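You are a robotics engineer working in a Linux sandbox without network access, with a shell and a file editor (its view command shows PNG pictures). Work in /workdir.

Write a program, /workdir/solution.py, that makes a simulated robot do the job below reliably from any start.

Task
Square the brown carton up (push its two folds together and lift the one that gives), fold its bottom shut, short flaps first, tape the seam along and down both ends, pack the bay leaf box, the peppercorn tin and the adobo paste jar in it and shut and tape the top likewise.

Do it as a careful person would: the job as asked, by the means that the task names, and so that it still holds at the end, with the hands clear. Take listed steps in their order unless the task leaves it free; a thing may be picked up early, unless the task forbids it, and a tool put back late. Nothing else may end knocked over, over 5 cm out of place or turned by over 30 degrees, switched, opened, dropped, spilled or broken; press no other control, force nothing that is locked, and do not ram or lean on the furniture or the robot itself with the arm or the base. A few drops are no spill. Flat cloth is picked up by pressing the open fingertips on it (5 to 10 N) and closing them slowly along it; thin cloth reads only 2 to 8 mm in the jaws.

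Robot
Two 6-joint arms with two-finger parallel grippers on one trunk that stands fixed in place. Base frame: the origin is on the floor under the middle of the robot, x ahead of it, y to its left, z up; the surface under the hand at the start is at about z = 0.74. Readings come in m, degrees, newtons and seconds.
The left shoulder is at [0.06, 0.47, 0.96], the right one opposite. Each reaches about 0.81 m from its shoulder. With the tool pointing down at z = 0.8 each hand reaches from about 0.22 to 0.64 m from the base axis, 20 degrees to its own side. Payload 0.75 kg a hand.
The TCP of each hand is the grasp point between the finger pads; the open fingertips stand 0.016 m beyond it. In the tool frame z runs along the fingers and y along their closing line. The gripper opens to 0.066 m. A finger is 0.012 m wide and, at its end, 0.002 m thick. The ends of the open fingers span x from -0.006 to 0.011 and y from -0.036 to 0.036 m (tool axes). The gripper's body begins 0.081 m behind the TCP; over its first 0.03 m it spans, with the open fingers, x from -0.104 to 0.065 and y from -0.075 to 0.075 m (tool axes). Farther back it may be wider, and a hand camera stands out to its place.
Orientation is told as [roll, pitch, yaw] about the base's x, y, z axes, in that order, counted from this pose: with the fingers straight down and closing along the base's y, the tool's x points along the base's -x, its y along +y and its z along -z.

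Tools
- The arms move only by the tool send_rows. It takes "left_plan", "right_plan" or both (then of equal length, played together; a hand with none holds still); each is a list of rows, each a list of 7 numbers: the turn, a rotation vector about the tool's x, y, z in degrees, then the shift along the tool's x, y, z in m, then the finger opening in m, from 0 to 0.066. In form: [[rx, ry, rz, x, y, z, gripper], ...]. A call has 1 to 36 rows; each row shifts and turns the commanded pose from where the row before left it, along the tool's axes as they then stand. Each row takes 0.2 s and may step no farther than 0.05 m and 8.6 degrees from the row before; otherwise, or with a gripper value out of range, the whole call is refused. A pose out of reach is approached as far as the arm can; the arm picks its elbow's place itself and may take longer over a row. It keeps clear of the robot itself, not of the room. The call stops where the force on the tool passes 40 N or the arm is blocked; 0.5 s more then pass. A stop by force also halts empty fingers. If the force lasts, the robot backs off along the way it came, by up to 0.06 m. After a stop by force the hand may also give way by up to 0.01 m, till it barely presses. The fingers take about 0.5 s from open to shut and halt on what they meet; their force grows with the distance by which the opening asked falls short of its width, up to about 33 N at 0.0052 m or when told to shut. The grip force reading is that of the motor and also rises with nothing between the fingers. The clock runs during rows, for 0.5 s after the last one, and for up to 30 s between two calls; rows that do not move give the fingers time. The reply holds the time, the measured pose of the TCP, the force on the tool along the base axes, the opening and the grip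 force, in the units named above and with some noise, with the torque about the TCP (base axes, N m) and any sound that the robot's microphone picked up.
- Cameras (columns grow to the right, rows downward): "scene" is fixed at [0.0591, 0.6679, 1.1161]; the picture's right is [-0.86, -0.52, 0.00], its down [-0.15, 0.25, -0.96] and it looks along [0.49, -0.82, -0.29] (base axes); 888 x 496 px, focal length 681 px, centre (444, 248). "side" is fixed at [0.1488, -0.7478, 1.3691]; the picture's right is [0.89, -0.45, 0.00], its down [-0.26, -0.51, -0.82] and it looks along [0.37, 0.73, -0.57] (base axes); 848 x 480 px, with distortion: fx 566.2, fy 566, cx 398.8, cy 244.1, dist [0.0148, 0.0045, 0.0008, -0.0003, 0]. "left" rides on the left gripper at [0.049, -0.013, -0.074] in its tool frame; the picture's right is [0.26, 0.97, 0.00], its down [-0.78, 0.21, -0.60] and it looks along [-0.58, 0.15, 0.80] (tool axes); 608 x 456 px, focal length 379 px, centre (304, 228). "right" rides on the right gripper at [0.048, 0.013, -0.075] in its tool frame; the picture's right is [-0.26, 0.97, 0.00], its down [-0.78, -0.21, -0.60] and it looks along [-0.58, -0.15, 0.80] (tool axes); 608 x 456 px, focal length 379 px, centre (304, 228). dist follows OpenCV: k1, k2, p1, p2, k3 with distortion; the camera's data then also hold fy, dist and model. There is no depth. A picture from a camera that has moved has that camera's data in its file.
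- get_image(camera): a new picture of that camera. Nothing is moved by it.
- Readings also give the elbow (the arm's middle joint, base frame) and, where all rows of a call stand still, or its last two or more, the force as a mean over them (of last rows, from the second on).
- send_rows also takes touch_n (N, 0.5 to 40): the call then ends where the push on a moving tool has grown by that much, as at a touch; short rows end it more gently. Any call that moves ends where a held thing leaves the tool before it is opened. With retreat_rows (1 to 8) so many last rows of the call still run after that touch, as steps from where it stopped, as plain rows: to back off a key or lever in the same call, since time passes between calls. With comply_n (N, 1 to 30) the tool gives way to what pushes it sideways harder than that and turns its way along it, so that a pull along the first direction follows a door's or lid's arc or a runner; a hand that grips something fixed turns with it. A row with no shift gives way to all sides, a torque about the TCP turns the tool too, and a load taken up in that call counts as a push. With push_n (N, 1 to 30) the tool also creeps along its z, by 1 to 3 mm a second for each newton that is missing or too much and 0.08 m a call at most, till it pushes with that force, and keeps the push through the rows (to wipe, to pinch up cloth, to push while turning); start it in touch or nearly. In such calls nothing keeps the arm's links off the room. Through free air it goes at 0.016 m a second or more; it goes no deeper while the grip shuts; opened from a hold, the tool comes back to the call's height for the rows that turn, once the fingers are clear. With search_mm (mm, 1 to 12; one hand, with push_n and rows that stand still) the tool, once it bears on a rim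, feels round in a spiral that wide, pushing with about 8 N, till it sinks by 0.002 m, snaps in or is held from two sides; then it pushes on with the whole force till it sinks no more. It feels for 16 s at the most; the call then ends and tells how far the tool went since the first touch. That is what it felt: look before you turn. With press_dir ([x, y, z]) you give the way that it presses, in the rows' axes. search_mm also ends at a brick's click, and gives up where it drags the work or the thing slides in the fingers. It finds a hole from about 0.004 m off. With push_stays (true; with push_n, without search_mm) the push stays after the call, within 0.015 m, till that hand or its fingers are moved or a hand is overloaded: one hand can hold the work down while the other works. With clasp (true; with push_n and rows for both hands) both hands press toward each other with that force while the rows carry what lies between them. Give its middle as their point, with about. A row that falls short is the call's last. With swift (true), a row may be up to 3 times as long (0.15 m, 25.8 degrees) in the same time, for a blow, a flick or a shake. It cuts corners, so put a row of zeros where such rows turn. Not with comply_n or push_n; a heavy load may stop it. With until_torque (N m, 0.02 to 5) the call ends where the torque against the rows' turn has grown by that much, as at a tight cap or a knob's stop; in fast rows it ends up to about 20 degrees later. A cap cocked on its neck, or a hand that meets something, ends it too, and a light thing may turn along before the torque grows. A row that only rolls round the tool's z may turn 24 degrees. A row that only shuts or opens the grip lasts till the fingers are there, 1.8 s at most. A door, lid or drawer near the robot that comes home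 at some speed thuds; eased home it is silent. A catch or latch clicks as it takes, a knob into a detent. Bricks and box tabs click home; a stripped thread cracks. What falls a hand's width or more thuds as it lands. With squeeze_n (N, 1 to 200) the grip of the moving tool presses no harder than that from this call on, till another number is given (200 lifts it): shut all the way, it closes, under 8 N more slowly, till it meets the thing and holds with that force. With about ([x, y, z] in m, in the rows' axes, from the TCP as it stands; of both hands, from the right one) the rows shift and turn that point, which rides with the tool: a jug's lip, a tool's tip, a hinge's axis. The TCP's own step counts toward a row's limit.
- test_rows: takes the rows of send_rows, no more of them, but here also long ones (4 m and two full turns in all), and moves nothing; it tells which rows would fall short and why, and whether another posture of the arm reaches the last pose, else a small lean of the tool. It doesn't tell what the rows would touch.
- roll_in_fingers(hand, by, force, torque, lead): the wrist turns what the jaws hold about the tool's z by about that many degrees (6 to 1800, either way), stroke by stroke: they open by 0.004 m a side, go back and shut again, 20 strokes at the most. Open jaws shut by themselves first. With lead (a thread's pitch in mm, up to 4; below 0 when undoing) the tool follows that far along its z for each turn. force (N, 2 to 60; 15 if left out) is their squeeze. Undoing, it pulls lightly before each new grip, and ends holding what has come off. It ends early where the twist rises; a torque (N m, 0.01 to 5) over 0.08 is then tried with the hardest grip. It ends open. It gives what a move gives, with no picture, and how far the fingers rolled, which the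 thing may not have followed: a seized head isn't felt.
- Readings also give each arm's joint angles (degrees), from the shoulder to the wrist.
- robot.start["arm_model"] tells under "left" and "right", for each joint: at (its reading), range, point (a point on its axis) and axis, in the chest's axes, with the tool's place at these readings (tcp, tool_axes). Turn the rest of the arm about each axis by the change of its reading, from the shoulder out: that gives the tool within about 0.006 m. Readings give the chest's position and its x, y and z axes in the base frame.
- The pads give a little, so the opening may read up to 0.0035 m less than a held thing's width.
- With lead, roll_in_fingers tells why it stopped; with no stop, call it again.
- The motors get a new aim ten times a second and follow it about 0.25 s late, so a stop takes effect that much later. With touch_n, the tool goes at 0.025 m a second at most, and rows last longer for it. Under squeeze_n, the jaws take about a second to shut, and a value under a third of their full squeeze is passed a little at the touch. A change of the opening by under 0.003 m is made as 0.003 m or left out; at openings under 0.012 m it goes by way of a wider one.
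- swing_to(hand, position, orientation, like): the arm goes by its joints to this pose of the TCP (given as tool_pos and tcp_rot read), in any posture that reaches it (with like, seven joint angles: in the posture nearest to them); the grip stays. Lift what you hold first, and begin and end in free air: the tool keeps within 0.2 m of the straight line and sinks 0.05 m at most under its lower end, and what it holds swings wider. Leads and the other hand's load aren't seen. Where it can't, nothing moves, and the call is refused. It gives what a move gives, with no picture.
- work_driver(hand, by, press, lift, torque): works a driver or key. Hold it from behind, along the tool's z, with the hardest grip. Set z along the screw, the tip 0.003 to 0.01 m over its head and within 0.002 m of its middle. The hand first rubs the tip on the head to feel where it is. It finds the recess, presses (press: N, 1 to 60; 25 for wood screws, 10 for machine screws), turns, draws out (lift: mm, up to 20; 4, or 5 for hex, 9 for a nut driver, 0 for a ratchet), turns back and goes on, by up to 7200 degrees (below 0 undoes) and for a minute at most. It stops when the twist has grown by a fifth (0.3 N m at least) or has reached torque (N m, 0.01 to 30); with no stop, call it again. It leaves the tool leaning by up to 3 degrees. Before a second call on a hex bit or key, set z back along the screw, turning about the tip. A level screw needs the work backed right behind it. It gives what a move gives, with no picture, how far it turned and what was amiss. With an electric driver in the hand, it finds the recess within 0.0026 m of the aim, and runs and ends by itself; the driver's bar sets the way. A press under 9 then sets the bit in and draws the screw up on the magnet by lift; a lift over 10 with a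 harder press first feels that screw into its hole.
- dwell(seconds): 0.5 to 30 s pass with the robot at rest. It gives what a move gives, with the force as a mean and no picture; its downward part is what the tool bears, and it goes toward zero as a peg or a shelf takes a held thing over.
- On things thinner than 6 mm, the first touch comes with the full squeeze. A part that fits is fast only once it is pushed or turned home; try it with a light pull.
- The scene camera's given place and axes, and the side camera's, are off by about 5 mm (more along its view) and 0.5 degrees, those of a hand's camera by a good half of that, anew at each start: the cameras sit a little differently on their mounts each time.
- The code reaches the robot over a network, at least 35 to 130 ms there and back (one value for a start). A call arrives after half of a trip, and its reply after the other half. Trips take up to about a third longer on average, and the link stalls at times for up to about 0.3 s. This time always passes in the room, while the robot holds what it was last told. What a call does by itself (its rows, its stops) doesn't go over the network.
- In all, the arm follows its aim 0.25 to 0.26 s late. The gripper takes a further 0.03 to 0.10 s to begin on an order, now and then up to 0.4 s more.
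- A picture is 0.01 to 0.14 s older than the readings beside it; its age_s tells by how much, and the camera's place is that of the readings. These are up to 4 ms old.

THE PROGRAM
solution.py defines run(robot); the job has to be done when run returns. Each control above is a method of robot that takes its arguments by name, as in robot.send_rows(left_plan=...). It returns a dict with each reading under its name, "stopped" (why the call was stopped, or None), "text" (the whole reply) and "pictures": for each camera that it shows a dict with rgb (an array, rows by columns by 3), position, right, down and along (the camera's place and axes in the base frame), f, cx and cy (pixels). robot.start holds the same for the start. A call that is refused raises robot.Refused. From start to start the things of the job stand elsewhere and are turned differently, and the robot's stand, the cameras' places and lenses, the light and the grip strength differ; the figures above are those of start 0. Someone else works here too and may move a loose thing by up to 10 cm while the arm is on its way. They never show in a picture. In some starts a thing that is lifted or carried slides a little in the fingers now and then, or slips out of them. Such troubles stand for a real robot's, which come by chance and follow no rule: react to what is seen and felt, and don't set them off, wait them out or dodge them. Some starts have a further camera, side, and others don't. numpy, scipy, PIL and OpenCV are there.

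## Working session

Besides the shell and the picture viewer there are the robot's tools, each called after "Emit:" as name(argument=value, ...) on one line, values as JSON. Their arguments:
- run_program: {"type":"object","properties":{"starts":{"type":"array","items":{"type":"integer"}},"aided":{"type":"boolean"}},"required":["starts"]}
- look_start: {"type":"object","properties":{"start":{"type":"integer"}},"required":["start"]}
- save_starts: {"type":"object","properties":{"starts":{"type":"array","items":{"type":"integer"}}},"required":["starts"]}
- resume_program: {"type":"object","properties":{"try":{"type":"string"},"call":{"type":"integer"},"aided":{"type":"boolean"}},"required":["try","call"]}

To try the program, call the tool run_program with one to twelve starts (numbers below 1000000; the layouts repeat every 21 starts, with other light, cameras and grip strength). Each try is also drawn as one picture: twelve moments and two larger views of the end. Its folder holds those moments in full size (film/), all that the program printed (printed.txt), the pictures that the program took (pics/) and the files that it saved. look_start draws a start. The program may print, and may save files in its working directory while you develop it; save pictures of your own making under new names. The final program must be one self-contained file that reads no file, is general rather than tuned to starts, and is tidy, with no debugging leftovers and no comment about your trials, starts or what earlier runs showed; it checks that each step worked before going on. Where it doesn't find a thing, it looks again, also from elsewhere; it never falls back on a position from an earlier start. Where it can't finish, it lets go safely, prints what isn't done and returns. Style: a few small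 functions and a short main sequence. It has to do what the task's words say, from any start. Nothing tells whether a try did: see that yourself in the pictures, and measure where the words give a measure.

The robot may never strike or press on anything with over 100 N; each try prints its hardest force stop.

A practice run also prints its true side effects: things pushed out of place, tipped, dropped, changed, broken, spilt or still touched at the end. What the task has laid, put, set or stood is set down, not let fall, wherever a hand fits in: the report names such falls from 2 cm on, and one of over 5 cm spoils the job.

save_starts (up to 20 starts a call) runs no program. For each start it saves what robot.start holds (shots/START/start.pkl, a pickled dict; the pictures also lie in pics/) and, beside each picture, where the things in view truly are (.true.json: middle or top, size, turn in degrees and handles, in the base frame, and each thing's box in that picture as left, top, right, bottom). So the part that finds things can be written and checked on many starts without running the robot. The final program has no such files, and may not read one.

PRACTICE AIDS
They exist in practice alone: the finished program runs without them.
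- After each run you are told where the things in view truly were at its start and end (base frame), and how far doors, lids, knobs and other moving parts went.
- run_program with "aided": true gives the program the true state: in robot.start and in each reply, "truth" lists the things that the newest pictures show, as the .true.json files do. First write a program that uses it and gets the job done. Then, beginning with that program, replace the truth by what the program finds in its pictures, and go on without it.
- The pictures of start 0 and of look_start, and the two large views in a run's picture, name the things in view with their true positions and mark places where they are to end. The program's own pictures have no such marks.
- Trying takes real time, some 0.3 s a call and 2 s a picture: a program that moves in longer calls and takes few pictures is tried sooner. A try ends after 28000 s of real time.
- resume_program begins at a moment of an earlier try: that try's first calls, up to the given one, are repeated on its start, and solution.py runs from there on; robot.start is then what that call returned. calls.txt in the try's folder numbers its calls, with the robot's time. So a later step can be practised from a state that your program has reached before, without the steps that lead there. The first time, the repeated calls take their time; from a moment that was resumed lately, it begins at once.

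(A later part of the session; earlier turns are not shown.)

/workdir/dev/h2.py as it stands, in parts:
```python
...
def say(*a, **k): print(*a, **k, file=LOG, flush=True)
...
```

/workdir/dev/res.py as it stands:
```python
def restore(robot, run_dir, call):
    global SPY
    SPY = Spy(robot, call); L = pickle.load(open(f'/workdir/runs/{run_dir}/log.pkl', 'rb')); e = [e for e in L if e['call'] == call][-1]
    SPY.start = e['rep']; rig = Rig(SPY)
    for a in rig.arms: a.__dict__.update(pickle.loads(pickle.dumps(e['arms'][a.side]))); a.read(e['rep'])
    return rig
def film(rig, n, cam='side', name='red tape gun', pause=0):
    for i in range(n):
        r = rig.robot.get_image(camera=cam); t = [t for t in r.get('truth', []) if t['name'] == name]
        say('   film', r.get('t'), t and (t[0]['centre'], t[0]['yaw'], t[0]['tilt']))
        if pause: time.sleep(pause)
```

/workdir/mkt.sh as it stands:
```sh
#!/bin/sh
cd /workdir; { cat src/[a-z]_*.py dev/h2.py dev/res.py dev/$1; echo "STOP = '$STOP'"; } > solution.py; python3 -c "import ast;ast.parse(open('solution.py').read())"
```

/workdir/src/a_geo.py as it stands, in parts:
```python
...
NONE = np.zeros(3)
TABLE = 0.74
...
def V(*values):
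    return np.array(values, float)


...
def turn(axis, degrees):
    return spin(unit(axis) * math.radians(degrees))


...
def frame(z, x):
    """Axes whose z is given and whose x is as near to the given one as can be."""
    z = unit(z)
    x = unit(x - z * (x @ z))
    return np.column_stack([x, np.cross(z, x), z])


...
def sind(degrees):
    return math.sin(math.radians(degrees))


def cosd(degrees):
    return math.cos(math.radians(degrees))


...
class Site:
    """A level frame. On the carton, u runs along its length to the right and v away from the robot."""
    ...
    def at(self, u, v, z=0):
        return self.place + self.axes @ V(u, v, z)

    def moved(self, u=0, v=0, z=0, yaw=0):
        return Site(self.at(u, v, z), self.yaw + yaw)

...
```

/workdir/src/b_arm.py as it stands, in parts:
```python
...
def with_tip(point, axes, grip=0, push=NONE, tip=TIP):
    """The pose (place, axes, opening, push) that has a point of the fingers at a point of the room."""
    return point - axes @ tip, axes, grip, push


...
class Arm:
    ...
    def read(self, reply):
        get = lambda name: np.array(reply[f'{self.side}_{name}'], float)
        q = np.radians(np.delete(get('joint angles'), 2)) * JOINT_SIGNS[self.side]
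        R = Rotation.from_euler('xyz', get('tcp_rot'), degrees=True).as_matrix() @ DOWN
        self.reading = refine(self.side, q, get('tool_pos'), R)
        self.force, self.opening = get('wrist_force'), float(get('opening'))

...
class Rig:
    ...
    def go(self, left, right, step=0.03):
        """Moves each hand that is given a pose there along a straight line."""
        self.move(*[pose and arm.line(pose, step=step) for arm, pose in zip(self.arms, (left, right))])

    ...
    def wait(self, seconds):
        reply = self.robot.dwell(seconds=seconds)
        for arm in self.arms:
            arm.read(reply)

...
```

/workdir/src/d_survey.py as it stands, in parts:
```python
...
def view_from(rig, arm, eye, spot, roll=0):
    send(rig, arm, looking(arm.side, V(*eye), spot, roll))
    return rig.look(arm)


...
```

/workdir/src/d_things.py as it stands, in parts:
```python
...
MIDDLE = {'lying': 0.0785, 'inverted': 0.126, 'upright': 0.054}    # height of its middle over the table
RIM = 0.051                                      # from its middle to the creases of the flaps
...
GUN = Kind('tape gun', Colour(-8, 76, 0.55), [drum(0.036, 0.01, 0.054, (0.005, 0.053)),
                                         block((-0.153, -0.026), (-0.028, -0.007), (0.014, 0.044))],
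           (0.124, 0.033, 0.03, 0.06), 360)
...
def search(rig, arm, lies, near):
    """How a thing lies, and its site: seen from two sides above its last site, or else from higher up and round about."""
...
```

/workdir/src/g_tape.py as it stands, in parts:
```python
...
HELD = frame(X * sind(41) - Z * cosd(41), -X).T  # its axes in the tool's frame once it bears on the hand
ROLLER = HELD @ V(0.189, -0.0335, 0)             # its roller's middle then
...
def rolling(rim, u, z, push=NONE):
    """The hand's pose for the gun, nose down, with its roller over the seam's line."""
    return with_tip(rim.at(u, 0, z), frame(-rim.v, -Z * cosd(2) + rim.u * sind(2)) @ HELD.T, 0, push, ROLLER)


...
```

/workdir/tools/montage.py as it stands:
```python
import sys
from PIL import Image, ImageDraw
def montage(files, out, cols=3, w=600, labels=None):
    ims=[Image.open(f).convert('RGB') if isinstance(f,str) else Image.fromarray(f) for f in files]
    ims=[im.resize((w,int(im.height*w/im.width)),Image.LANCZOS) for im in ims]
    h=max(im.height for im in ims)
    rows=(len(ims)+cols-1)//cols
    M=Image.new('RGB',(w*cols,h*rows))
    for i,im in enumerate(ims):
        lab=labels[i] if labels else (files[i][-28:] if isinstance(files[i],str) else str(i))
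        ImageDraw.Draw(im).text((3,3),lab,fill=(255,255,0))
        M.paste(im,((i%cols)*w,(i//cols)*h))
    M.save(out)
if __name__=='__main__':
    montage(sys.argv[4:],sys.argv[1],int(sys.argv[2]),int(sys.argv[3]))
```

```bash
cd /workdir && cat runs/075_start411/log.txt | cut -c1-150; ls runs/075_start411/pics | head -30; python3 tools/montage.py view/m.png 4 400 $(ls runs/075_start411/pics/*side*.png | sed -n '1p;2p;3p;5p;7p;9p;11p;15p')
```

```text
   film None ([0.384, -0.441, 1.095], -69.0, 91)
    call 309 heard: thud
    call 309 stopped in row 5 (right hand): the held thing left the tool; the commanded pose is now the measured one
TROUBLE stopped in row 5 (right hand): the held thing left the tool; the commanded pose is now the measured one
   film None ([0.288, -0.613, 0.784], -54.0, 90)
   film None ([0.288, -0.613, 0.784], -54.0, 90)
   film None ([0.288, -0.613, 0.784], -54.0, 90)
   film None ([0.288, -0.613, 0.784], -54.0, 90)
   film None ([0.288, -0.613, 0.784], -54.0, 90)
   film None ([0.288, -0.613, 0.784], -54.0, 90)
   film None ([0.288, -0.613, 0.784], -54.0, 90)
   film None ([0.288, -0.613, 0.784], -54.0, 90)
   film None ([0.288, -0.613, 0.784], -54.0, 90)
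   film None ([0.288, -0.613, 0.784], -54.0, 90)
   film None ([0.288, -0.613, 0.784], -54.0, 90)
   film None ([0.288, -0.613, 0.784], -54.0, 90)
   film None ([0.288, -0.613, 0.784], -54.0, 90)
   film None ([0.288, -0.613, 0.784], -54.0, 90)
352_side.json
352_side.png
354_side.json
354_side.png
355_side.json
355_side.png
356_side.json
356_side.png
357_side.json
357_side.png
358_side.json
358_side.png
359_side.json
359_side.png
360_side.json
360_side.png
361_side.json
361_side.png
362_side.json
362_side.png
363_side.json
363_side.png
364_side.json
364_side.png
365_side.json
365_side.png
366_side.json
366_side.png
367_side.json
367_side.png
```

View /workdir/view/m.png

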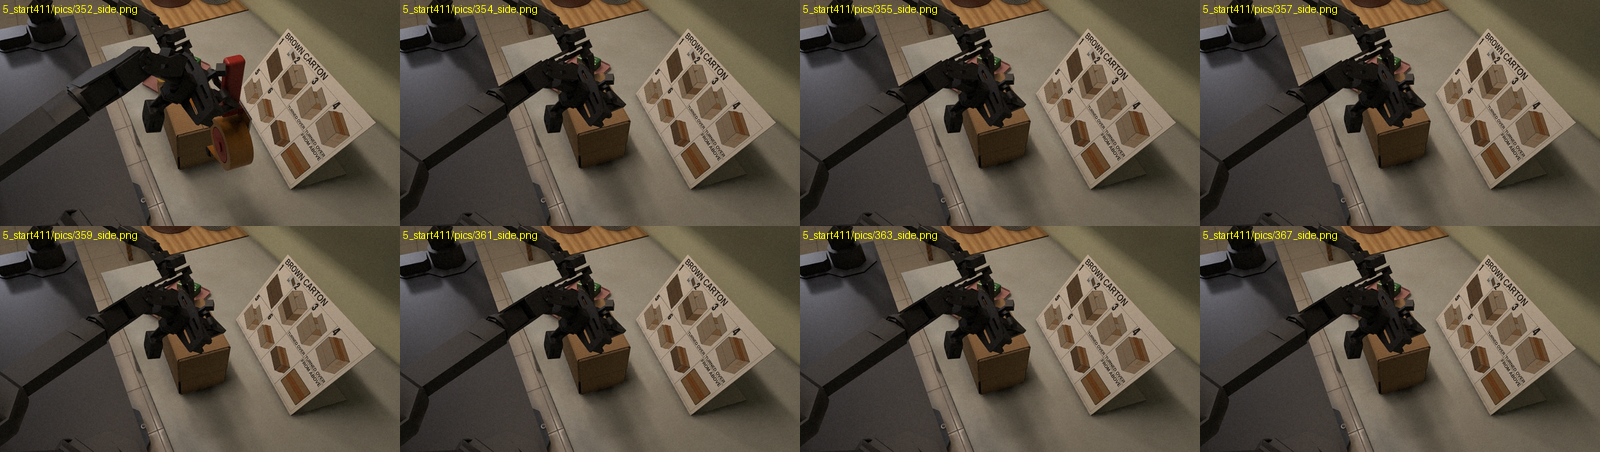

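```bash
cd /workdir && sed -n 1,60p src/a_geo.py | grep -n -A4 -E "^def (turn|frame|heading|pointing)" | head -40; cat > dev/t3.py <<'E'
def leaning(rim, u, z, lean, push=NONE):
    return with_tip(rim.at(u, 0, z), turn(rim.u, -lean) @ frame(-rim.v, -Z * cosd(2) + rim.u * sind(2)) @ HELD.T, 0, push, ROLLER)
def where(rig):
    for spot in (V(0.45, -0.5, TABLE), V(0.3, -0.6, TABLE)):
        view_from(rig, rig.right, V(0.35, -0.45, 1.3), spot); t = SPY.truth['red tape gun']; say('   GUN', t['centre'], t['yaw'], t['tilt'], t['call'], SPY.n)
def run(robot):
    rig = restore(robot, '074_start411', 307); rim = Site(V(0.411, -0.192, TABLE), -95.9).moved(z=MIDDLE['inverted'] + RIM).moved(v=0.003)
    p = leaning(rim, 0.2, 0.04, LEAN); say('hand', p[0], rolling(rim, 0.2, 0.04)[0])
    try:
        rig.go(None, p); film(rig, 1)
        rig.go(None, leaning(rim, 0.145, -0.034, LEAN), 0.02)
    except Trouble as e: say('TROUBLE', e)
    film(rig, 1); rig.wait(3); film(rig, 1); where(rig)
LEAN = 18
E
./mkt.sh t3.py; cd /tmp && python3 - <<'E'
import os
exec(''.join(open('/workdir/src/'+f).read() for f in ('a_geo.py','b_arm.py','c_see.py','d_survey.py','d_things.py','g_tape.py')))
rim=Site(V(0.411,-0.192,0.917),-96)
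for lean in (0,18,-18): print(lean, with_tip(rim.at(.145,0,0), turn(rim.u, -lean) @ frame(-rim.v, -Z * cosd(2) + rim.u * sind(2)) @ HELD.T, 0, NONE, ROLLER)[0].round(3))
E
```

```text
36:def turn(axis, degrees):
37-    return spin(unit(axis) * math.radians(degrees))
38-
39-
40-def rotvec(R):
--
48:def frame(z, x):
49-    """Axes whose z is given and whose x is as near to the given one as can be."""
50-    z = unit(z)
51-    x = unit(x - z * (x @ z))
52-    return np.column_stack([x, np.cross(z, x), z])
0 [ 0.393 -0.363  1.107]
18 [ 0.451 -0.369  1.098]
-18 [ 0.335 -0.357  1.098]
```

Emit:
resume_program(try="074_start411", call=307, aided=true)

```text
start 411: the program ran to its end; ended at 586 s after 10 calls; force stops 0; side effects: parcel back bottom is still touched; parcel front bottom is still touched; picture: runs/076_start411/film.png
truly, at the start (base frame, m): brown carton middle [0.495, -0.234, 0.742], turned -100.0 degrees; bay leaf box middle [0.56, 0.159, 0.762], turned -58.0 degrees; brown carton inside top [0.451, -0.227, 0.818], turned -100.0 degrees; peppercorn tin middle [0.489, 0.121, 0.764], turned -62.0 degrees; adobo paste jar middle [0.419, 0.083, 0.764], turned -62.0 degrees; brown carton left bottom flap middle [0.417, -0.185, 0.748], turned to 0.0 degrees (shut 90.0, open 0.0); brown carton front bottom flap middle [0.408, -0.219, 0.742], turned to 0.0 degrees (shut 90.0, open 0.0); brown carton left wall middle [0.501, -0.2, 0.748], turned to 2.0 degrees (shut 90.0, open 0.0); brown carton back bottom flap middle [0.383, -0.367, 0.751], turned to 0.0 degrees (shut 90.0, open 0.0); brown carton back wall middle [0.47, -0.382, 0.751], turned to 178.0 degrees (shut 90.0, open 0.0); brown carton right bottom flap middle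 [0.381, -0.403, 0.744], turned to -0.0 degrees (shut 90.0, open 0.0); brown carton left top flap middle [0.585, -0.214, 0.748], turned to 0.0 degrees (shut 90.0, open 0.0); brown carton front top flap middle [0.583, -0.249, 0.742], turned to 0.0 degrees (shut 90.0, open 0.0); brown carton right wall middle [0.465, -0.417, 0.744], turned to 2.0 degrees (shut 90.0, open 0.0); pink tray middle [0.489, 0.121, 0.747], turned -62.0 degrees; brown carton back top flap middle [0.558, -0.397, 0.751], turned to 0.0 degrees (shut 90.0, open 0.0)
truly, at the end (base frame, m): brown carton middle [0.488, -0.201, 0.866], turned 84.0 degrees; bay leaf box middle [0.56, 0.16, 0.762], turned -58.0 degrees; brown carton inside top [0.411, -0.192, 0.911], turned 84.0 degrees; peppercorn tin middle [0.489, 0.122, 0.764], turned -62.0 degrees; adobo paste jar middle [0.419, 0.084, 0.764], turned -62.0 degrees; brown carton right bottom flap middle [0.419, -0.119, 0.913], turned to 90.0 degrees (shut 90.0, open 0.0); brown carton right wall middle [0.424, -0.081, 0.866], turned to 89.5 degrees (shut 90.0, open 0.0); brown carton back bottom flap middle [0.373, -0.187, 0.917], turned to 90.3 degrees (shut 90.0, open 0.0); brown carton front bottom flap middle [0.45, -0.197, 0.917], turned to 90.3 degrees (shut 90.0, open 0.0); brown carton back wall middle [0.335, -0.183, 0.866], turned to 90.5 degrees (shut 90.0, open 0.0); brown carton right top flap middle [0.424, -0.081, 0.781], turned to 0.0 degrees (shut 90.0, open 0.0); brown carton left bottom flap middle [0.403, -0.265, 0.913], turned to 90.0 degrees (shut 90.0, open 0.0); brown carton back top flap middle [0.336, -0.183, 0.778], turned to 0.9 degrees (shut 90.0, open 0.0); brown carton front top flap middle [0.487, -0.201, 0.778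], turned to 0.9 degrees (shut 90.0, open 0.0); brown carton left wall middle [0.399, -0.303, 0.866], turned to 89.5 degrees (shut 90.0, open 0.0); brown carton left top flap middle [0.399, -0.303, 0.782], turned to 0.4 degrees (shut 90.0, open 0.0)
truly, parts that move: brown carton left bottom flap turns from 90 (shut) to 0 (open) degrees: 0 at the start, 0 to 90 on the way, 90 at the end; brown carton front bottom flap turns from 90 (shut) to 0 (open) degrees: 0 at the start, 0 to 90.3 on the way, 90.3 at the end; brown carton left wall turns from 90 (shut) to 0 (open) degrees: 2 at the start, 2 to 89.5 on the way, 89.5 at the end; brown carton back bottom flap turns from 90 (shut) to 0 (open) degrees: 0 at the start, 0 to 90.3 on the way, 90.3 at the end; brown carton back wall turns from 90 (shut) to 0 (open) degrees: 178 at the start, 90.5 to 178 on the way, 90.5 at the end; brown carton right bottom flap turns from 90 (shut) to 0 (open) degrees: -0 at the start, -0 to 90 on the way, 90 at the end; brown carton left top flap turns from 90 (shut) to 0 (open) degrees: 0 at the start, 0 to 0.4 on the way, 0.4 at the end; brown carton front top flap turns from 90 (shut) to 0 (open) degrees: 0 at the start, 0 to 0.9 on the way, 0.9 at the end
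```

```bash
cd /workdir && cat $(ls -d runs/* | tail -1)/log.txt | cut -c1-150
```

```text
hand [ 0.449 -0.424  1.138] [ 0.391 -0.418  1.147]
   film None ([0.426, -0.445, 1.09], 178.0, 72)
   film None ([0.436, -0.391, 1.016], 178.0, 73)
   film None ([0.436, -0.392, 1.015], 179.0, 73)
    call 314 heard: thud
   GUN [0.436, -0.392, 1.015] 179.0 73 313 315
   GUN [0.436, -0.392, 1.015] 179.0 73 313 317
```

```bash
cd /workdir && sed -n 1,34p src/a_geo.py; sed -n 54,200p src/a_geo.py; cat src/d_survey.py | sed -n 1,30p; sed -n 1,58p src/i_pack.py
```

```text
import itertools
import math
from collections import namedtuple

import cv2
import numpy as np
from scipy.ndimage import map_coordinates
from scipy.optimize import least_squares
from scipy.spatial.transform import Rotation

X, Y, Z = np.eye(3)
NONE = np.zeros(3)
TABLE = 0.74
OPEN = 0.066


class Trouble(Exception):
    """A step cannot be finished."""


# ---------------------------------------------------------------- geometry

def V(*values):
    return np.array(values, float)


def unit(v):
    return np.asarray(v, float) / np.linalg.norm(v)


def spin(vector):
    """Rotation matrix of a rotation vector in radians."""
    return Rotation.from_rotvec(vector).as_matrix()


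def rx(a):
    c, s = math.cos(a), math.sin(a)
    return np.array([[1, 0, 0], [0, c, -s], [0, s, c]])


def ry(a):
    c, s = math.cos(a), math.sin(a)
    return np.array([[c, 0, s], [0, 1, 0], [-s, 0, c]])


def rz(a):
    c, s = math.cos(a), math.sin(a)
    return np.array([[c, -s, 0], [s, c, 0], [0, 0, 1]])


def sind(degrees):
    return math.sin(math.radians(degrees))


def cosd(degrees):
    return math.cos(math.radians(degrees))


def heading(azimuth):
    return V(cosd(azimuth), sind(azimuth), 0)


def bearing(vector):
    return math.degrees(math.atan2(vector[1], vector[0]))


def block(x, y, z):
    return np.array(list(itertools.product(x, y, z)))


def drum(x, y, radius, z):
    return np.array([V(x, y, height) + radius * heading(azimuth) for azimuth in range(0, 360, 15) for height in z])


class Site:
    """A level frame. On the carton, u runs along its length to the right and v away from the robot."""

    def __init__(self, place, yaw):
        self.place, self.yaw, self.axes = np.array(place, float), float(yaw), rz(math.radians(yaw))
        self.u, self.v = self.axes.T[:2]

    def at(self, u, v, z=0):
        return self.place + self.axes @ V(u, v, z)

    def moved(self, u=0, v=0, z=0, yaw=0):
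        return Site(self.at(u, v, z), self.yaw + yaw)

    def points(self, local):
        return self.place + local @ self.axes.T

    def near(self, other, distance, degrees):
        return np.linalg.norm(self.place - other.place) < distance and abs(self.yaw - other.yaw) < degrees

    def toward(self, other, share):
        return Site(self.place + (other.place - self.place) * share, self.yaw + (other.yaw - self.yaw) * share)


# ---------------------------------------------------------------- kinematics

DOWN = np.diag([-1.0, 1.0, -1.0])
SHOULDER = {'left': V(0.06, 0.47, 0.96), 'right': V(0.06, -0.47, 0.96)}
JOINT_SIGNS = {'left': V(-1, 1, 1, -1, 1, -1), 'right': V(1, 1, 1, 1, 1, 1)}
JOINT_MIN = np.radians([-172, -102, 4, -170, -102, -170])
JOINT_MAX = np.radians([172, 68, 175, 170, 123, 170])
STIFFNESS = V(80, 160, 280, 85, 250, 13)
UPPER_ARM, FOREARM, HAND = V(0.06, 0, 0.3), 0.3, 0.1997
FLANGE = np.array([[0, 0, 1.0], [0, 1, 0], [-1, 0, 0]])


def chain(side, q):
    """The tool's place and axes, and a point on each joint's axis with its direction."""
    R1 = rz(q[0])
    R3 = R1 @ ry(q[1] + q[2] - math.pi / 2)
    R4 = R3 @ rx(q[3])
    R6 = R4 @ ry(q[4]) @ rx(q[5])
    shoulder = SHOULDER[side]
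    elbow = shoulder + R1 @ ry(q[1]) @ UPPER_ARM
    wrist = elbow + R3[:, 0] * FOREARM
    points = np.array([shoulder, shoulder, elbow, wrist, wrist, wrist])
    axes = np.array([Z, R1[:, 1], R1[:, 1], R3[:, 0], R4[:, 1], R6[:, 0]])
    return wrist + R6[:, 0] * HAND, R6 @ FLANGE, points, axes


def pointing(azimuth, tilt):
    """Tool axes: tilted from straight down toward an azimuth."""
    return rz(math.radians(azimuth)) @ ry(math.radians(-tilt)) @ DOWN


def forward(side, q):
    return chain(side, q)[:2]


def jacobian(side, q):
    p, _, points, axes = chain(side, q)
    return np.vstack([np.cross(axes, p - points).T, axes.T])


def posture(side, p, R, near=None):
    """Joint angles for a pose, with the wrist bent the way nearest to near; None out of reach."""
    d = p - R[:, 2] * HAND - SHOULDER[side]
    span, upper = np.linalg.norm(d), np.linalg.norm(UPPER_ARM)
    if not 0.1 < span < upper + FOREARM - 0.004:
        return None
    crank = math.atan2(UPPER_ARM[0], UPPER_ARM[2])
    rise = math.acos((upper ** 2 + span ** 2 - FOREARM ** 2) / (2 * upper * span))
    bend = math.acos((span ** 2 - upper ** 2 - FOREARM ** 2) / (2 * upper * FOREARM))
    arm = [math.atan2(d[1], d[0]), math.atan2(math.hypot(d[0], d[1]), d[2]) - rise - crank, bend + crank]
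    M = (rz(arm[0]) @ ry(arm[1] + arm[2] - math.pi / 2)).T @ R @ FLANGE.T
    ways = [V(*arm, math.atan2(s * M[1, 0], -s * M[2, 0]), s * math.acos(min(1, max(-1, M[0, 0]))),
              math.atan2(s * M[0, 1], s * M[0, 2])) for s in (1, -1)]
    return ways[0] if near is None else min(ways, key=lambda way: np.abs(way - near).sum())


def inverse(side, p, R, near=None):
    """Likewise, but None also beyond the joints' limits."""
    q = posture(side, p, R, near)
    return q if q is not None and np.all(q > JOINT_MIN) and np.all(q < JOINT_MAX) else None


def refine(side, q, p, R):
    """Joint angles close to q that agree with a finely measured pose."""
    p0, R0 = forward(side, q)
    J = jacobian(side, q) * V(1, 1, 1, 0.1, 0.1, 0.1)[:, None]
    return q + np.linalg.solve(J.T @ J + 1e-4 * np.eye(6), J.T @ np.r_[p - p0, 0.1 * rotvec(R @ R0.T)])


def lag(side, q, way):
    """How far the soft joints stay behind their aim: sag under the links' weight, and friction."""
    _, R, points, axes = chain(side, q)
    load = np.zeros(6)
    for joint, centre, mass in ((1, points[1:3].mean(0), 0.8), (2, points[2:4].mean(0), 0.75),
                                (5, points[3] + 0.09 * R[:, 2], 0.7)):
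        load[:joint + 1] += (axes * np.cross(centre - points, -9.81 * mass * Z)).sum(1)[:joint + 1]
    friction = V(0.1, 0.25 + 0.085 * abs(load[1]), 0.45, 0.33, 0.3, 0.25)
    return np.radians(V(0, 0.13, 0.1, 0.4, 0.35, 0) * load - way * friction)


PARKED = {'left': V(0.33, 0.42, 1.08), 'right': V(0.33, -0.56, 1.08)}
CALIBRATION_VIEWS = {
    'right': [((0.40, -0.06, 1.05), 160), ((0.24, -0.19, 1.07), 40), ((0.26, -0.03, 1.05), -70),
              ((0.30, -0.54, 1.03), -40), ((0.34, -0.52, 1.02), -140)],
    'left': [((0.22, 0.06, 1.08), 50), ((0.45, 0.07, 1.02), 60), ((0.27, 0.02, 1.04), -70),
             ((0.36, -0.07, 1.05), 180), ((0.48, 0.22, 1.03), -100)]}


def send(rig, arm, pose):
    rig.travel(*[pose if other is arm else None for other in rig.arms])


def park(rig, arm):
    send(rig, arm, (PARKED[arm.side], DOWN, OPEN))


def view_from(rig, arm, eye, spot, roll=0):
    send(rig, arm, looking(arm.side, V(*eye), spot, roll))
    return rig.look(arm)


def calibrate(rig):
    """Finds the flat carton, and from several views of it the errors of both arms. Returns its site and the views."""
    park(rig, rig.left)
    for y in (-0.24, -0.05, -0.42, -0.24):
        rough = spot_flat(view_from(rig, rig.right, (0.3, y, 1.17), V(0.42, y, TABLE), 90))
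        if not rough:
            continue
        views = []
        for arm in (rig.right, rig.left):


# ---------------------------------------------------------------- packing

# The fingers tilt along the thing's azimuth and grip it off its middle by along; lean and veer help them to reach.
Grasp = namedtuple('Grasp', 'side azimuth tilt along lean veer', defaults=(0, 0))
PACKING_TILT = 27
LIFT = {'left': 0.08, 'right': 0.2}              # the right hand has to pass over the carton
SLOTS = {BAY.name: (-1, 1), TIN.name: (1, 1), JAR.name: (1, -1)}      # corners of the carton


def grasping(kind, item, grasp, grip=OPEN):
    way = heading(grasp.azimuth)
    axes = turn(way, grasp.lean) @ pointing(grasp.azimuth + grasp.veer, grasp.tilt)
    return item.at(0, 0, kind.hull[3] - 0.009) + way * grasp.along, axes, grip, NONE


def grasp_cost(room, kind, item, grasp):
    pose = grasping(kind, item, grasp)
    stages = pose, raised(pose, LIFT[grasp.side])
    if any(inverse(grasp.side, *stage[:2]) is None for stage in stages):
        return 1000.0
    return float(max(room.strain(grasp.side, stage, (kind, TRAY), 0.013) for stage in stages))


def packing_grasp(room, kind, item):
    """The cost of the best grasp with which the right hand can put a thing into the carton, and that grasp."""
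    radial = bearing(item.place - SHOULDER['right'])
    azimuths = (item.yaw, item.yaw + 180) if kind.period else radial + np.arange(-60, 61, 15)
    grasps = [Grasp('right', azimuth, PACKING_TILT + more, 0.02 * (kind is BAY)) for azimuth in azimuths for more in (0, 7, 14)]
    unease = lambda grasp: 1 - cosd(grasp.azimuth - radial) + over(grasp.tilt, PACKING_TILT, 7)
    return min((grasp_cost(room, kind, item, grasp) + unease(grasp), grasp) for grasp in grasps)


def fetching_grasp(room, kind, item):
    """Likewise for any grasp of either hand that will do to bring the thing nearer."""
    grasps = []
    for side, tilt, lean in itertools.product(SHOULDER, (5, 20, 30, 40, 48), (0, -7, 7, -14, 14, -20, 20)):
        if kind.period:
            ways = itertools.product((item.yaw, item.yaw + 180), (0, -0.025, 0.025), (0, -12, 12))
        else:
            ways = [(bearing(item.place - SHOULDER[side]) + turned, 0, 0) for turned in range(-90, 91, 15)]
        grasps += [Grasp(side, azimuth, tilt, along, lean, veer) for azimuth, along, veer in ways]
    unease = lambda grasp: np.sum((V(*grasp[2:]) / V(45, 0.03, 10, 10)) ** 2)
    return min((grasp_cost(room, kind, item, grasp) + unease(grasp) + 0.3 * (1 - cosd(grasp.azimuth - bearing(item.place - SHOULDER[grasp.side]))), grasp) for grasp in grasps)


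def halfway(room, kind, grasp):
    """The cost of the best free spot where the right hand can take a thing over, that spot, and the grasp that sets it down."""
    tray, best = room.site(TRAY), (np.inf, None, None)
    for x, y, yaw in itertools.product(np.arange(room.front + 0.04, room.back - 0.03, 0.015),
                                       np.arange(-0.01, 0.19, 0.015), (35, 55, 75, 95)):
        item = Site(V(x, y, TABLE), yaw)
        foot = item.points(rim_points(kind))
        on_tray = np.all(np.abs((foot - tray.place) @ tray.axes)[:, :2] < V(0.069, 0.114))
        cost = over(-room.gap(foot, (kind, TRAY) if on_tray else (kind,)), -0.018, 0.005) + ((y - 0.07) / 0.1) ** 2
        if cost < min(best[0], 8):
            cost += min(grasp_cost(room, kind, item, Grasp('right', yaw, PACKING_TILT + more, 0.02 * (kind is BAY))) + more / 7
```

```bash
cd /workdir && grep -h -H -E "\] laid" runs/0{69,70,72,74}_*/log.txt | python3 -c "
import sys,re,numpy as np
R=[(l.split('/')[1],re.search(r'\[(\d+)\]',l).group(1),[int(x) for x in re.search(r'in hand (\S+)',l).group(1).split('/')]) for l in sys.stdin if 'in hand' in l]
A=np.array([r[2] for r in R]); print(len(A),np.median(A,0),np.percentile(A,[5,95],axis=0))
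print([r for r in R if abs(r[2][0]+47)>9 or abs(r[2][2])>8])"
grep -B14 -A3 "TROUBLE the tape does not stick" runs/074_start412/log.txt | sed -E 's/ w [0-9.]+ b [0-9/-]+ t [0-9/-]+//' | cut -c1-190;  grep -E "wall 0|laid|tape gaps" runs/074_start412/log.txt | tail -7 | sed -E 's/ w [0-9.]+ b [0-9/-]+ t [0-9/-]+//' | cut -c1-190
```

```text
183 [-50.  17.   1.] [[-58.   13.1  -2. ]
 [-39.   21.    4. ]]
[('069_start316', '252', [-37, 10, 2]), ('069_start320', '253', [-63, 17, -2]), ('069_start324', '258', [-57, 18, -3]), ('069_start326', '330', [-57, 13, 3]), ('070_start350', '125', [-57, 17, -1]), ('072_start383', '757', [-57, 16, 0]), ('072_start385', '366', [-57, 15, 3]), ('072_start385', '568', [-57, 16, 1]), ('072_start392', '69', [-57, 18, -2]), ('072_start392', '362', [-57, 19, -1]), ('072_start392', '637', [-57, 19, -1]), ('072_start392', '728', [-57, 20, -1]), ('072_start393', '857', [-66, 19, -2]), ('072_start395', '268', [-60, 17, 1]), ('072_start395', '363', [-67, 17, -1]), ('072_start395', '663', [-59, 17, 4]), ('072_start395', '752', [-57, 17, -1]), ('072_start397', '214', [-61, 21, 6]), ('072_start397', '286', [-60, 21, 1]), ('072_start397', '390', [-57, 20, -4]), ('072_start397', '481', [-60, 20, -1]), ('072_start397', '538', [-58, 21, 1]), ('074_start413', '72', [-57, 19, 1]), ('074_start413', '793', [-57, 19, 0]), ('074_start414', '652', [-130, 19, -8]), ('074_start416', '261', [-57, 17, -1]), ('074_start416', '351', [-58, 17, -1]), ('074_start416', '642', [-58, 17, 0])]
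      saw tape gun [ 0.507 -0.648] -2.6 err [ 1 -7] -0.6 old share 0.69 views 2 h 0.06 px 23091
      saw tape gun [ 0.506 -0.646] -1.8 err [ 0 -5] 0.2  share 0.57 views 1 h 0.06 px 25993
      miss [-2. -0. -3.]
[742] shut t=1278 l:e5/-2/-0 F-2/2/23 o66 r:e0/1/2 F4/-2/-1 o22 353/-165/792 79/90 | 506/-639/769 -2/0 in hand -48/23/2 
[743] pivoted t=1281 l:e5/-2/-0 F-0/1/23 o66 r:e-0/2/3 F-12/6/-4 o22 353/-165/792 79/90 | 547/-640/862 -3/44 in hand -36/22/42 
[746] lifted t=1284 l:e5/-2/-0 F0/1/23 o66 r:e2/1/3 F3/-1/-12 o22 353/-165/792 79/90 | 550/-640/922 -3/44 in hand -36/23/42 
[747] nose down t=1290 l:e5/-2/-0 F1/1/23 o66 r:e1/2/6 F8/3/0 o22 353/-165/792 79/90 | 399/-419/1020 -22/97 in hand -39/10/49 
[753] wall 0.122 slack 0.010 False t=1297 l:e5/-2/-0 F0/1/23 o66 r:e-0/5/4 F-7/-12/-6 o22 353/-165/792 79/90 | 413/-344/942 -44/96 in hand -41/16/49 
[754] wall 0.117 slack 0.010 False t=1298 l:e5/-2/-0 F0/1/24 o66 r:e-0/6/4 F-7/-12/-5 o22 353/-165/792 79/90 | 414/-340/943 -53/96 in hand -40/18/49 
[755] wall 0.112 slack 0.009 False t=1299 l:e5/-2/-0 F1/1/24 o66 r:e-1/5/3 F-7/-12/-5 o23 353/-165/792 79/90 | 414/-337/942 -59/96 in hand -40/19/49 
[762] wall 0.122 slack 0.007 False t=1306 l:e5/-2/-0 F0/0/23 o66 r:e-1/2/2 F-7/-11/-6 o22 353/-165/792 79/90 | 422/-348/938 -40/96 in hand -42/15/51 
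[767] wall 0.122 slack 0.009 False t=1311 l:e5/-2/-0 F0/2/23 o66 r:e-5/6/4 F-5/-13/-6 o22 353/-165/792 79/90 | 398/-341/939 -44/96 in hand -42/16/52 
[768] wall 0.118 slack 0.009 False t=1312 l:e5/-2/-0 F0/1/23 o66 r:e-3/5/5 F-6/-12/-6 o22 353/-165/792 79/90 | 399/-339/940 -50/96 in hand -42/17/52 
[769] wall 0.114 slack 0.008 False t=1312 l:e5/-2/-0 F-1/-0/22 o66 r:e-4/5/4 F-7/-13/-4 o23 353/-165/792 79/90 | 399/-336/940 -56/96 in hand -42/18/52 
TROUBLE the tape does not stick @ ['tape_end', 'tape_half']
[781] laid t=1334 l:e3/2/9 F4/-4/-1 o66 r:e3/-1/6 F-1/1/19 o22 353/-165/792 79/90 | 518/-643/769 -3/0 in hand -56/23/7 
      slot 39
      saw carton [ 0.428 -0.184] -100.6 err [-1 -5] 0.2   w 89.8 | upr/-100/0.0/90/90/90/90 0.73 56.8k | upr/-100/0.0/87/87/57/54 0.77 58.0k
[781] laid t=1334 l:e3/2/9 F4/-4/-1 o66 r:e3/-1/6 F-1/1/19 o22 353/-165/792 79/90 | 518/-643/769 -3/0 in hand -56/23/7 
[832] wall 0.122 slack 0.007 True t=1421 l:e2/-2/-0 F-1/0/25 o66 r:e-1/3/3 F-7/-12/-6 o22 358/-157/792 78/90 | 400/-337/942 -75/92 in hand -48/16/40 
[847] laid t=1453 l:e-0/2/1 F6/-5/-3 o66 r:e-3/0/-1 F3/-1/3 o22 358/-157/792 78/90 | 507/-643/769 -2/0 in hand -52/23/-0 
    tape gaps 0.0 0.0
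[937] wall 0.122 slack 0.008 True t=1614 l:e1/-2/-0 F-0/2/24 o66 r:e0/4/1 F-6/-11/-4 o22 504/-176/792 -101/90 | 404/-327/940 -62/93 in hand -46/16/43 
[953] laid t=1647 l:e-1/3/1 F6/-6/-2 o66 r:e1/1/1 F1/-1/10 o22 504/-176/792 -101/90 | 510/-545/769 -2/0 in hand -51/22/2 
    tape gaps 0.0 0.0
```

```bash
cd /workdir && awk '/CHECKPOINT t_tape1/,0' runs/074_start417/log.txt | sed -E 's/ b [0-9/-]+ t [0-9/-]+//' | cut -c1-220 | head -22; echo; grep -B7 -m2 "has moved" runs/074_start419/log.txt | cut -c1-220
```

```text
CHECKPOINT t_tape1 712 t=1264
    site [ 0.429 -0.161] -98 cost 0.3 {} present 20.4
[718] clasp 227 t=1272 l:e2/-0/-1 F-4/15/4 o0 r:e-1/1/-2 F-6/-8/3 o54 w 89.4 354/-175/792 78/90
[719] clasp 227 t=1273 l:e1/-0/-5 F18/-4/-11 o0 r:e-1/1/-2 F5/-8/-11 o54 w 89.4 354/-176/799 79/90
[720] clasp 226 t=1275 l:e-3/-1/-8 F17/-3/-12 o0 r:e-4/1/-4 F3/-7/-10 o54 w 89.4 350/-176/813 79/91
[721] clasp 227 t=1279 l:e-2/-3/-7 F14/-3/-13 o0 r:e-2/-1/-3 F-8/-9/2 o54 w 89.4 351/-156/815 82/91
[722] down t=1280 l:e0/-2/-2 F-9/17/6 o0 r:e-2/-1/-1 F-8/-9/9 o54 w 89.4 353/-154/792 81/90
[725] free t=1284 l:e2/-0/-2 F10/-8/-6 o0 r:e-5/-1/-5 F0/1/-6 o54 w 89.4 353/-154/792 81/90
      saw carton [ 0.429 -0.163] -98.0 err [-1  1] 1.0   w 89.4 | upr/-98/0.0/90/90/90/90 0.73 61.7k | upr/-101/0.0/90/90/90/90 0.74 61.7k
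    site [ 0.429 -0.161] -98 cost 0.3 {} present 0.2
[735] clasp t=1304 l:e6/1/2 F-5/15/5 o0 r:e-0/-1/1 F-2/-8/-2 o0 w 89.4 355/-154/792 80/90
[736] turned t=1307 l:e3/2/2 F-7/15/7 o0 r:e1/-3/2 F2/-7/-8 o0 w 89.4 367/-117/792 49/90
    call 740 left hand out of reach, approached as far as the arm can: row 14 (row 14: the arm can't take that pose from this posture; short by 0.008 m and 2.0 degrees)
    REPOSTURE left [ 20.  15.  -1.  33. -76. -91.]
      saw carton [ 0.426 -0.166] -130.6 err [1 1] 0.8   w 89.4 | upr/-130/0.0/90/90/90/90 0.69 62.2k | upr/-98/0.0/90/90/90/90 0.69 62.2k
[748] clasp t=1327 l:e-0/-1/-2 F-9/13/4 o0 r:e2/-3/-1 F20/-3/-6 o0 w 89.4 368/-118/792 49/90
[749] turned t=1333 l:e3/3/-1 F-6/16/6 o0 r:e4/-4/1 F3/-6/-8 o0 w 89.4 476/-108/792 -38/90
      saw carton [ 0.432 -0.168] -38.4 err [3 1] -0.1   w 89.4 | upr/-220/0.0/90/90/90/90 0.80 55.6k | upr/-131/0.0/90/90/90/90 0.80 55.6k
TROUBLE the carton did not turn round @ ['turn_round']
      saw carton [ 0.432 -0.168] -38.5 err [3 1] -0.2   w 89.4 | upr/-38/0.0/90/90/90/90 0.77 55.9k
    site [ 0.429 -0.161] -98 cost 0.3 {} present 2.3
TROUBLE the right hand cannot reach [ 0.471 -0.342  0.935] @ ['turn_round', 'carry', 'tumble', 'travel', 'swing', 'solve']

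[338] free t=640 l:e0/1/3 F10/-7/-5 o0 r:e-2/-2/-1 F0/1/-6 o54 w 89.5 b 90/90/90/90 t 0/-0/1/1 338/-169/792 82/90
      saw carton [ 0.424 -0.183] -98.7 err [10 -3] -0.5   w 89.5 | upr/-98/0.0/3/4/0/4 0.88 78.8k | lyi/-98/0.0/9/-3/6/-9 0.49 72.4k
CHECKPOINT stand 341 t=644
    route bay leaf box 6.0 Grasp(side='left', azimuth=-82.54175322280494, tilt=48, along=-0.025, lean=7, veer=0) (array([0.33 , 0.065]), Grasp(side='left', azimuth=-125, tilt=48, along=-0.025, lean=0, veer=0))
      saw bay leaf box [0.654 0.18 ] -82.6 err [ 9 -1] -0.6  share 0.90 views 2 h 0.04 px 8472
      saw bay leaf box [0.654 0.178] -81.4 err [ 9 -3] 0.6  share 0.75 views 1 h 0.04 px 15808
      saw bay leaf box [0.65  0.204] -85.9 err [ 5 23] -3.9  share 0.24 views 1 h 0.04 px 28543
TROUBLE the bay leaf box has moved @ ['<lambda>', 'pack', 'pack_one', 'pick', 'hover_over']
      saw carton [ 0.424 -0.183] -98.7 err [10 -3] -0.5   w 89.5 | upr/-99/0.0/3/4/0/4 0.88 79.3k
    route bay leaf box 5.9 Grasp(side='left', azimuth=-82.64836396568064, tilt=40, along=-0.025, lean=7, veer=0) (array([0.33 , 0.065]), Grasp(side='left', azimuth=-125, tilt=40, along=-0.025, lean=0, veer=0))
      saw bay leaf box [0.654 0.18 ] -82.6 err [ 9 -1] -0.6  share 0.90 views 2 h 0.04 px 8363
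      saw bay leaf box [0.653 0.179] -82.1 err [ 8 -2] -0.1  share 0.66 views 1 h 0.04 px 18325
      saw bay leaf box [0.652 0.199] -82.8 err [ 7 18] -0.8  share 0.24 views 1 h 0.04 px 29741
TROUBLE the bay leaf box has moved @ ['<lambda>', 'pack', 'pack_one', 'pick', 'hover_over']
```

```bash
cd /workdir && cat tools/lib.py | head -30; sed -n 1,135p src/c_see.py
```

```text
import sys, pickle, json, glob, time
sys.path.insert(0,'/workdir/tools')
for _f in sorted(glob.glob('/workdir/src/[a-x]_*.py')): exec(compile(open(_f).read(),_f,'exec'))
np.set_printoptions(precision=4, suppress=True, linewidth=170)
from montage import montage
def layout(s):
    T={}
    for f in glob.glob(f'/workdir/shots/{s}/pics/*.true.json'):
        for t in json.load(open(f))['things']: T[t['name'].replace('brown carton ','')]=t
    i=T['inside']; B=turn(Z,i['yaw']); c=V(*i['top'][:2],TABLE)+B@V(0,0.0447,0)
    return T,c,i['yaw']
def rectify(view,o,ea,eb,ra,rb,res,grid=0.01,gamma=0.7):
    a=np.arange(ra[0],ra[1],res); b=np.arange(rb[1],rb[0],-res); A,B=np.meshgrid(a,b)
    u=view.pixels(o+A[...,None]*ea+B[...,None]*eb).astype(np.float32)
    im=cv2.remap(view.rgb,u[...,0],u[...,1],cv2.INTER_CUBIC); im=(255*(np.clip(im,0,255)/255.)**gamma).astype(np.uint8)
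    if grid:
        ov=im.copy()
        for k in range(int(np.ceil(ra[0]/grid)),int(ra[1]/grid)+1):
            x=int(round((k*grid-ra[0])/res)); cv2.line(ov,(x,0),(x,len(b)),(0,255,255) if k%5==0 else (0,90,255),1)
        for k in range(int(np.ceil(rb[0]/grid)),int(rb[1]/grid)+1):
            y=int(round((rb[1]-k*grid)/res)); cv2.line(ov,(0,y),(len(a),y),(0,255,255) if k%5==0 else (0,90,255),1)
        im=cv2.addWeighted(im,0.7,ov,0.3,0)
        for k in range(int(np.ceil(ra[0]/grid/5)),int(ra[1]/grid/5)+1): cv2.putText(im,str(int(round(k*5000*grid))),(int((k*5*grid-ra[0])/res),12),0,0.45,(255,255,0))
        for k in range(int(np.ceil(rb[0]/grid/5)),int(rb[1]/grid/5)+1): cv2.putText(im,str(int(round(k*5000*grid))),(0,int((rb[1]-k*5*grid)/res)),0,0.45,(255,255,0))
    return im
def loadpic(f):
    p=json.load(open(f.replace('.png','.json'))); p={k:np.array(v) if isinstance(v,list) else v for k,v in p.items()}; p['rgb']=cv2.imread(f)[...,::-1].copy(); return p
class FakeArm:
    def __init__(s,side,pic,errors,opening=OPEN,near=None):
        s.side=side; s.errors=errors; s.opening=opening; place,axes=mount(side)
# ---------------------------------------------------------------- pictures

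def mount(side):
    """Place and axes (right, down, along) of a hand camera in the tool's frame."""
    s = 1 if side == 'left' else -1
    return V(0.0484, -0.0126 * s, -0.0741), frame(V(-0.5775, 0.153 * s, 0.802), V(0.2565 * s, 0.9665, 0))


def camera_pose(side, q, errors):
    p, R = forward(side, q + errors[:6])
    place, axes = mount(side)
    return p + R @ (place + errors[6:9]), R @ spin(errors[9:]) @ axes


def looking(side, eye, spot, roll):
    """A pose that puts the camera at eye, or as near as the arm reaches, with spot in the free part of the picture."""
    place, axes = mount(side)
    for share, rolled in itertools.product(np.arange(0, 0.6, 0.06), (0, 40, -40, 80, -80)):
        point = eye + (SHOULDER[side] - eye) * V(share, share, 0)
        along = unit(spot - point)
        R = frame(along, np.cross(heading(roll + rolled), along)) @ rx(math.radians(-8)) @ axes.T
        p = point - R @ place
        if np.linalg.norm(p - R[:, 2] * HAND - SHOULDER[side]) < 0.572 and inverse(side, p, R) is not None:
            break
    return p, R, OPEN


def finger_points(opening):
    """Points on the hull of each finger, in the tool's frame."""
    finger = np.vstack([block((-0.002 - 0.02 * t, 0.007 + 0.026 * t), opening / 2 + V(0.003 * t, 0.002 + 0.022 * t), [z])
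                        for t, z in ((0, 0.016), (0.25, 0.003), (0.5, -0.01), (1, -0.036), (1, -0.06))])
    return finger, finger * V(1, -1, 1)


def disc(radius):
    return cv2.getStructuringElement(cv2.MORPH_ELLIPSE, (2 * radius + 1,) * 2)


def sample(image, pixels, outside=0):
    return map_coordinates(image, [pixels[..., 1], pixels[..., 0]], order=1, cval=outside)


class View:
    """A picture from a hand camera."""

    def __init__(self, arm, picture):
        self.arm = arm
        self.focal, self.centre = picture['f'], V(picture['cx'], picture['cy']) - 0.5
        place, axes = mount(arm.side)
        R = np.column_stack([picture['right'], picture['down'], picture['along']]) @ axes.T
        self.q = refine(arm.side, arm.reading, picture['position'] - R @ place, R)
        self.rgb = cv2.GaussianBlur(picture['rgb'].astype(np.float32), (0, 0), 0.7)
        self.hidden = np.ones(self.rgb.shape[:2], np.float32)
        self.hidden[3:-3, 3:-3] = 0
        for corners in finger_points(arm.opening):
            hull = cv2.convexHull(self.pixels(corners, (place, axes)).astype(np.int32))
            cv2.fillConvexPoly(self.hidden, hull, 1)
            cv2.polylines(self.hidden, [hull], True, 1, 34)

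    @property
    def pose(self):
        return camera_pose(self.arm.side, self.q, self.arm.errors)

    def pixels(self, points, pose=None):
        place, axes = pose or self.pose
        seen = (points - place) @ axes
        return seen[..., :2] / np.maximum(seen[..., 2:], 0.005) * self.focal + self.centre

    def tint(self, blur=1.0):
        """Log ratios of red to green and of green to blue: colour whatever the brightness."""
        return -np.diff(np.log(cv2.GaussianBlur(self.rgb, (0, 0), blur) + 2), axis=2)

    def commonest(self, low, high):
        """The commonest tint within a range."""
        tints = self.tint(1.5)[(self.hidden == 0) & (self.rgb.mean(2) > 45)]
        bins = [np.arange(a, b, 0.01) for a, b in zip(low, high)]
        counts = cv2.GaussianBlur(np.histogram2d(*tints.T, bins)[0], (0, 0), 1.5, borderType=cv2.BORDER_CONSTANT)
        return V(*low) + 0.01 * (V(*np.unravel_index(counts.argmax(), counts.shape)) + 0.5)

    def likeness(self, tint, spread):
        """From 0 to 1: how near each pixel comes to a tint."""
        return np.exp(-(((self.tint() - tint) / spread) ** 2).sum(2) / 2).astype(np.float32) * (self.rgb.max(2) > 22)

    def marks(self, colour):
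        """From -1 to 1: whether each pixel has a colour; 0 where it is hidden or dark."""
        low, high, least, bridge = colour
        tint = self.tint() - self.arm.grey
        hue, strength = np.degrees(np.arctan2(tint[..., 1], tint[..., 0])), np.linalg.norm(tint, axis=2)
        marks = np.where((hue > low) & (hue < high), np.clip(3 * (strength / least - 1), -1, 1), -1)
        marks = cv2.morphologyEx(marks.astype(np.float32), cv2.MORPH_CLOSE, disc(bridge))
        return marks * (1 - self.hidden) * np.clip(self.rgb.max(2) / 20 - 1, 0, 1)

    def cover(self, bodies, pose):
        """The pixels that convex bodies, each given by its corners, would cover."""
        mask = np.zeros(self.hidden.shape, np.uint8)
        for corners in bodies:
            cv2.fillConvexPoly(mask, cv2.convexHull((self.pixels(corners, pose) * 16).astype(np.int32)), 1, shift=4)
        return mask

    def from_above(self, image, height, middle, size, cell):
        """image laid out on a level plane (rows along x, columns along y), zero where it is hidden."""
        steps = np.arange(-size, size + cell / 2, cell)
        grid = np.stack(np.broadcast_arrays(middle[0] + steps[:, None], middle[1] + steps, height), -1)
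        return sample(image * (1 - self.hidden), self.pixels(grid)).astype(np.float32), grid


def best_match(plan, grid, bodies, yaws, rim):
    """Score and site at which the ground plan of convex bodies, with a rim of something else, best matches a plan view."""
    cell = grid[1, 0, 0] - grid[0, 0, 0]
    half = round((np.linalg.norm(np.vstack(bodies)[:, :2], axis=1).max() + rim) / cell)
    best = (-np.inf, None)
    for yaw in yaws:
        shape = np.zeros((2 * half + 1,) * 2, np.float32)
        for body in bodies:
            cells = Site(NONE, yaw).points(body)[:, 1::-1] / cell + half
            cv2.fillConvexPoly(shape, cv2.convexHull((cells * 16).astype(np.int32)), 1, shift=4)
        kernel = 2 * shape - cv2.dilate(shape, disc(round(rim / cell)))
        scores = cv2.filter2D(plan, -1, kernel, borderType=cv2.BORDER_CONSTANT) / np.abs(kernel).sum()
        at = np.unravel_index(scores.argmax(), scores.shape)
        if scores[at] > best[0]:
            best = (scores[at], Site(V(*grid[at][:2], TABLE), yaw))
    return best


def find_edges(view, image, pixels, normals, reach, least):
    """Along each normal, the pixel where image drops most, and whether the drop is clear."""
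    steps = np.arange(-reach, reach + 0.01, 0.25 if reach < 5 else 0.5)
    line = pixels[:, None] + normals[:, None] * steps[:, None]
    drop = sample(image, line - normals[:, None]) - sample(image, line + normals[:, None])
    drop[sample(view.hidden, line, 1) > 0] = 0
    at = drop.argmax(1)
    return line[np.arange(len(line)), at], (drop.max(1) > least) & (at > 0) & (at < len(steps) - 1)


def climb(score, x, steps):
```

```bash
cd /workdir && sed -n 135,178p src/c_see.py; sed -n 30,60p tools/lib.py; grep -n "CHECKPOINT stand" runs/074_start419/log.txt; sed -n 341,352p runs/074_start419/calls.txt
```

```text
def climb(score, x, steps):
    """Pattern search for the x with the highest score."""
    best = score(x)
    for size in (1, 0.5, 0.25, 0.12):
        for _ in range(15):
            before = x
            for step in np.diag(steps * size)[steps != 0]:
                for trial in (x + step, x - step):
                    if (value := score(trial)) > best:
                        x, best = trial, value
                        break
            if x is before:
                break
    return x


def outline(view, bodies):
    """Points on the outline of convex bodies, as a mix of their corners; and the outward direction at each."""
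    corners, mixes, normals, first = view.pixels(np.vstack(bodies)), [], [], 0
    for body in bodies:
        hull = first + cv2.convexHull(corners[first:first + len(body)].astype(np.float32), returnPoints=False).ravel()
        first += len(body)
        for a, b in zip(hull, np.roll(hull, -1)):
            side = corners[b] - corners[a]
            count = round(np.linalg.norm(side) / 5)
            for share in (np.arange(count) + 0.5) / max(count, 1):
                mixes.append(np.bincount([a, b], [1 - share, share], len(corners)))
                normals.append(unit(side[::-1] * V(1, -1)))
    mixes, normals = np.reshape(mixes, (-1, len(corners))), np.reshape(normals, (-1, 2))
    outer = sample(view.cover(bodies, view.pose), mixes @ corners + 2 * normals) == 0
    keep = outer & (sample(view.hidden, mixes @ corners, 1) == 0)
    return mixes[keep], normals[keep]


def fit_outline(views, colour, bodies, guess, doubt):
    """Numbers (x, y, yaw, ...) for which bodies() has the outline of a colour.

    Also returns the share of the outline that is seen there, and by how many pixels the colour prevails within it.
    """
    marks, poses = [view.marks(colour) for view in views], [view.pose for view in views]
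    x, doubt = V(*guess), V(*doubt)

    def overlap(x):
        parts = bodies(x)
        s.side=side; s.errors=errors; s.opening=opening; place,axes=mount(side)
        R=np.column_stack([pic['right'],pic['down'],pic['along']])@axes.T; U,_,W=np.linalg.svd(R); R=U@W
        s.reading=near if near is not None else inverse(side,pic['position']-R@place,R)
def views_of(run, errors=None, upto=10**6):
    """Hand-camera views of a run: (call, View, truth so far)."""
    d=glob.glob(f'/workdir/runs/{run}')[0]; log=pickle.load(open(d+'/log.pkl','rb')); fs=[f for f in sorted(glob.glob(d+'/pics/*.png')) if '/000_' not in f]
    n=sum(e['name']=='get_image' for e in log); fs=fs[len(fs)-n:]; k=0; T={}; out=[]
    if errors is None and glob.glob(d+'/ck_*.pkl'): errors={s:a['errors'] for s,a in pickle.load(open(glob.glob(d+'/ck_*.pkl')[0],'rb'))['arms'].items()}
    for e in log:
        for t in e['rep'].get('truth',[]): T[t['name'].replace('brown carton ','')]=dict(t,call=e['call'])
        if e['name']=='get_image':
            side=e['kw']['camera']; f=fs[k]; k+=1
            if side not in('left','right') or e['call']>upto: continue
            assert side in f,(f,side)
            A=Arm.__new__(Arm); A.__dict__.update(e['arms'][side]); A.errors=errors[side] if errors else A.errors
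            v=View(A,loadpic(f)); v.file=f; out.append((e['call'],v,dict(T)))
    return out
166:CHECKPOINT stand 341 t=644
341 644.0 s get_image
342 648.4 s send_rows
343 650.9 s send_rows
344 651.0 s get_image
345 652.2 s send_rows
346 652.3 s get_image
347 656.7 s send_rows
348 657.5 s send_rows
349 657.6 s get_image
350 658.7 s send_rows
351 658.8 s get_image
352 662.0 s send_rows
```

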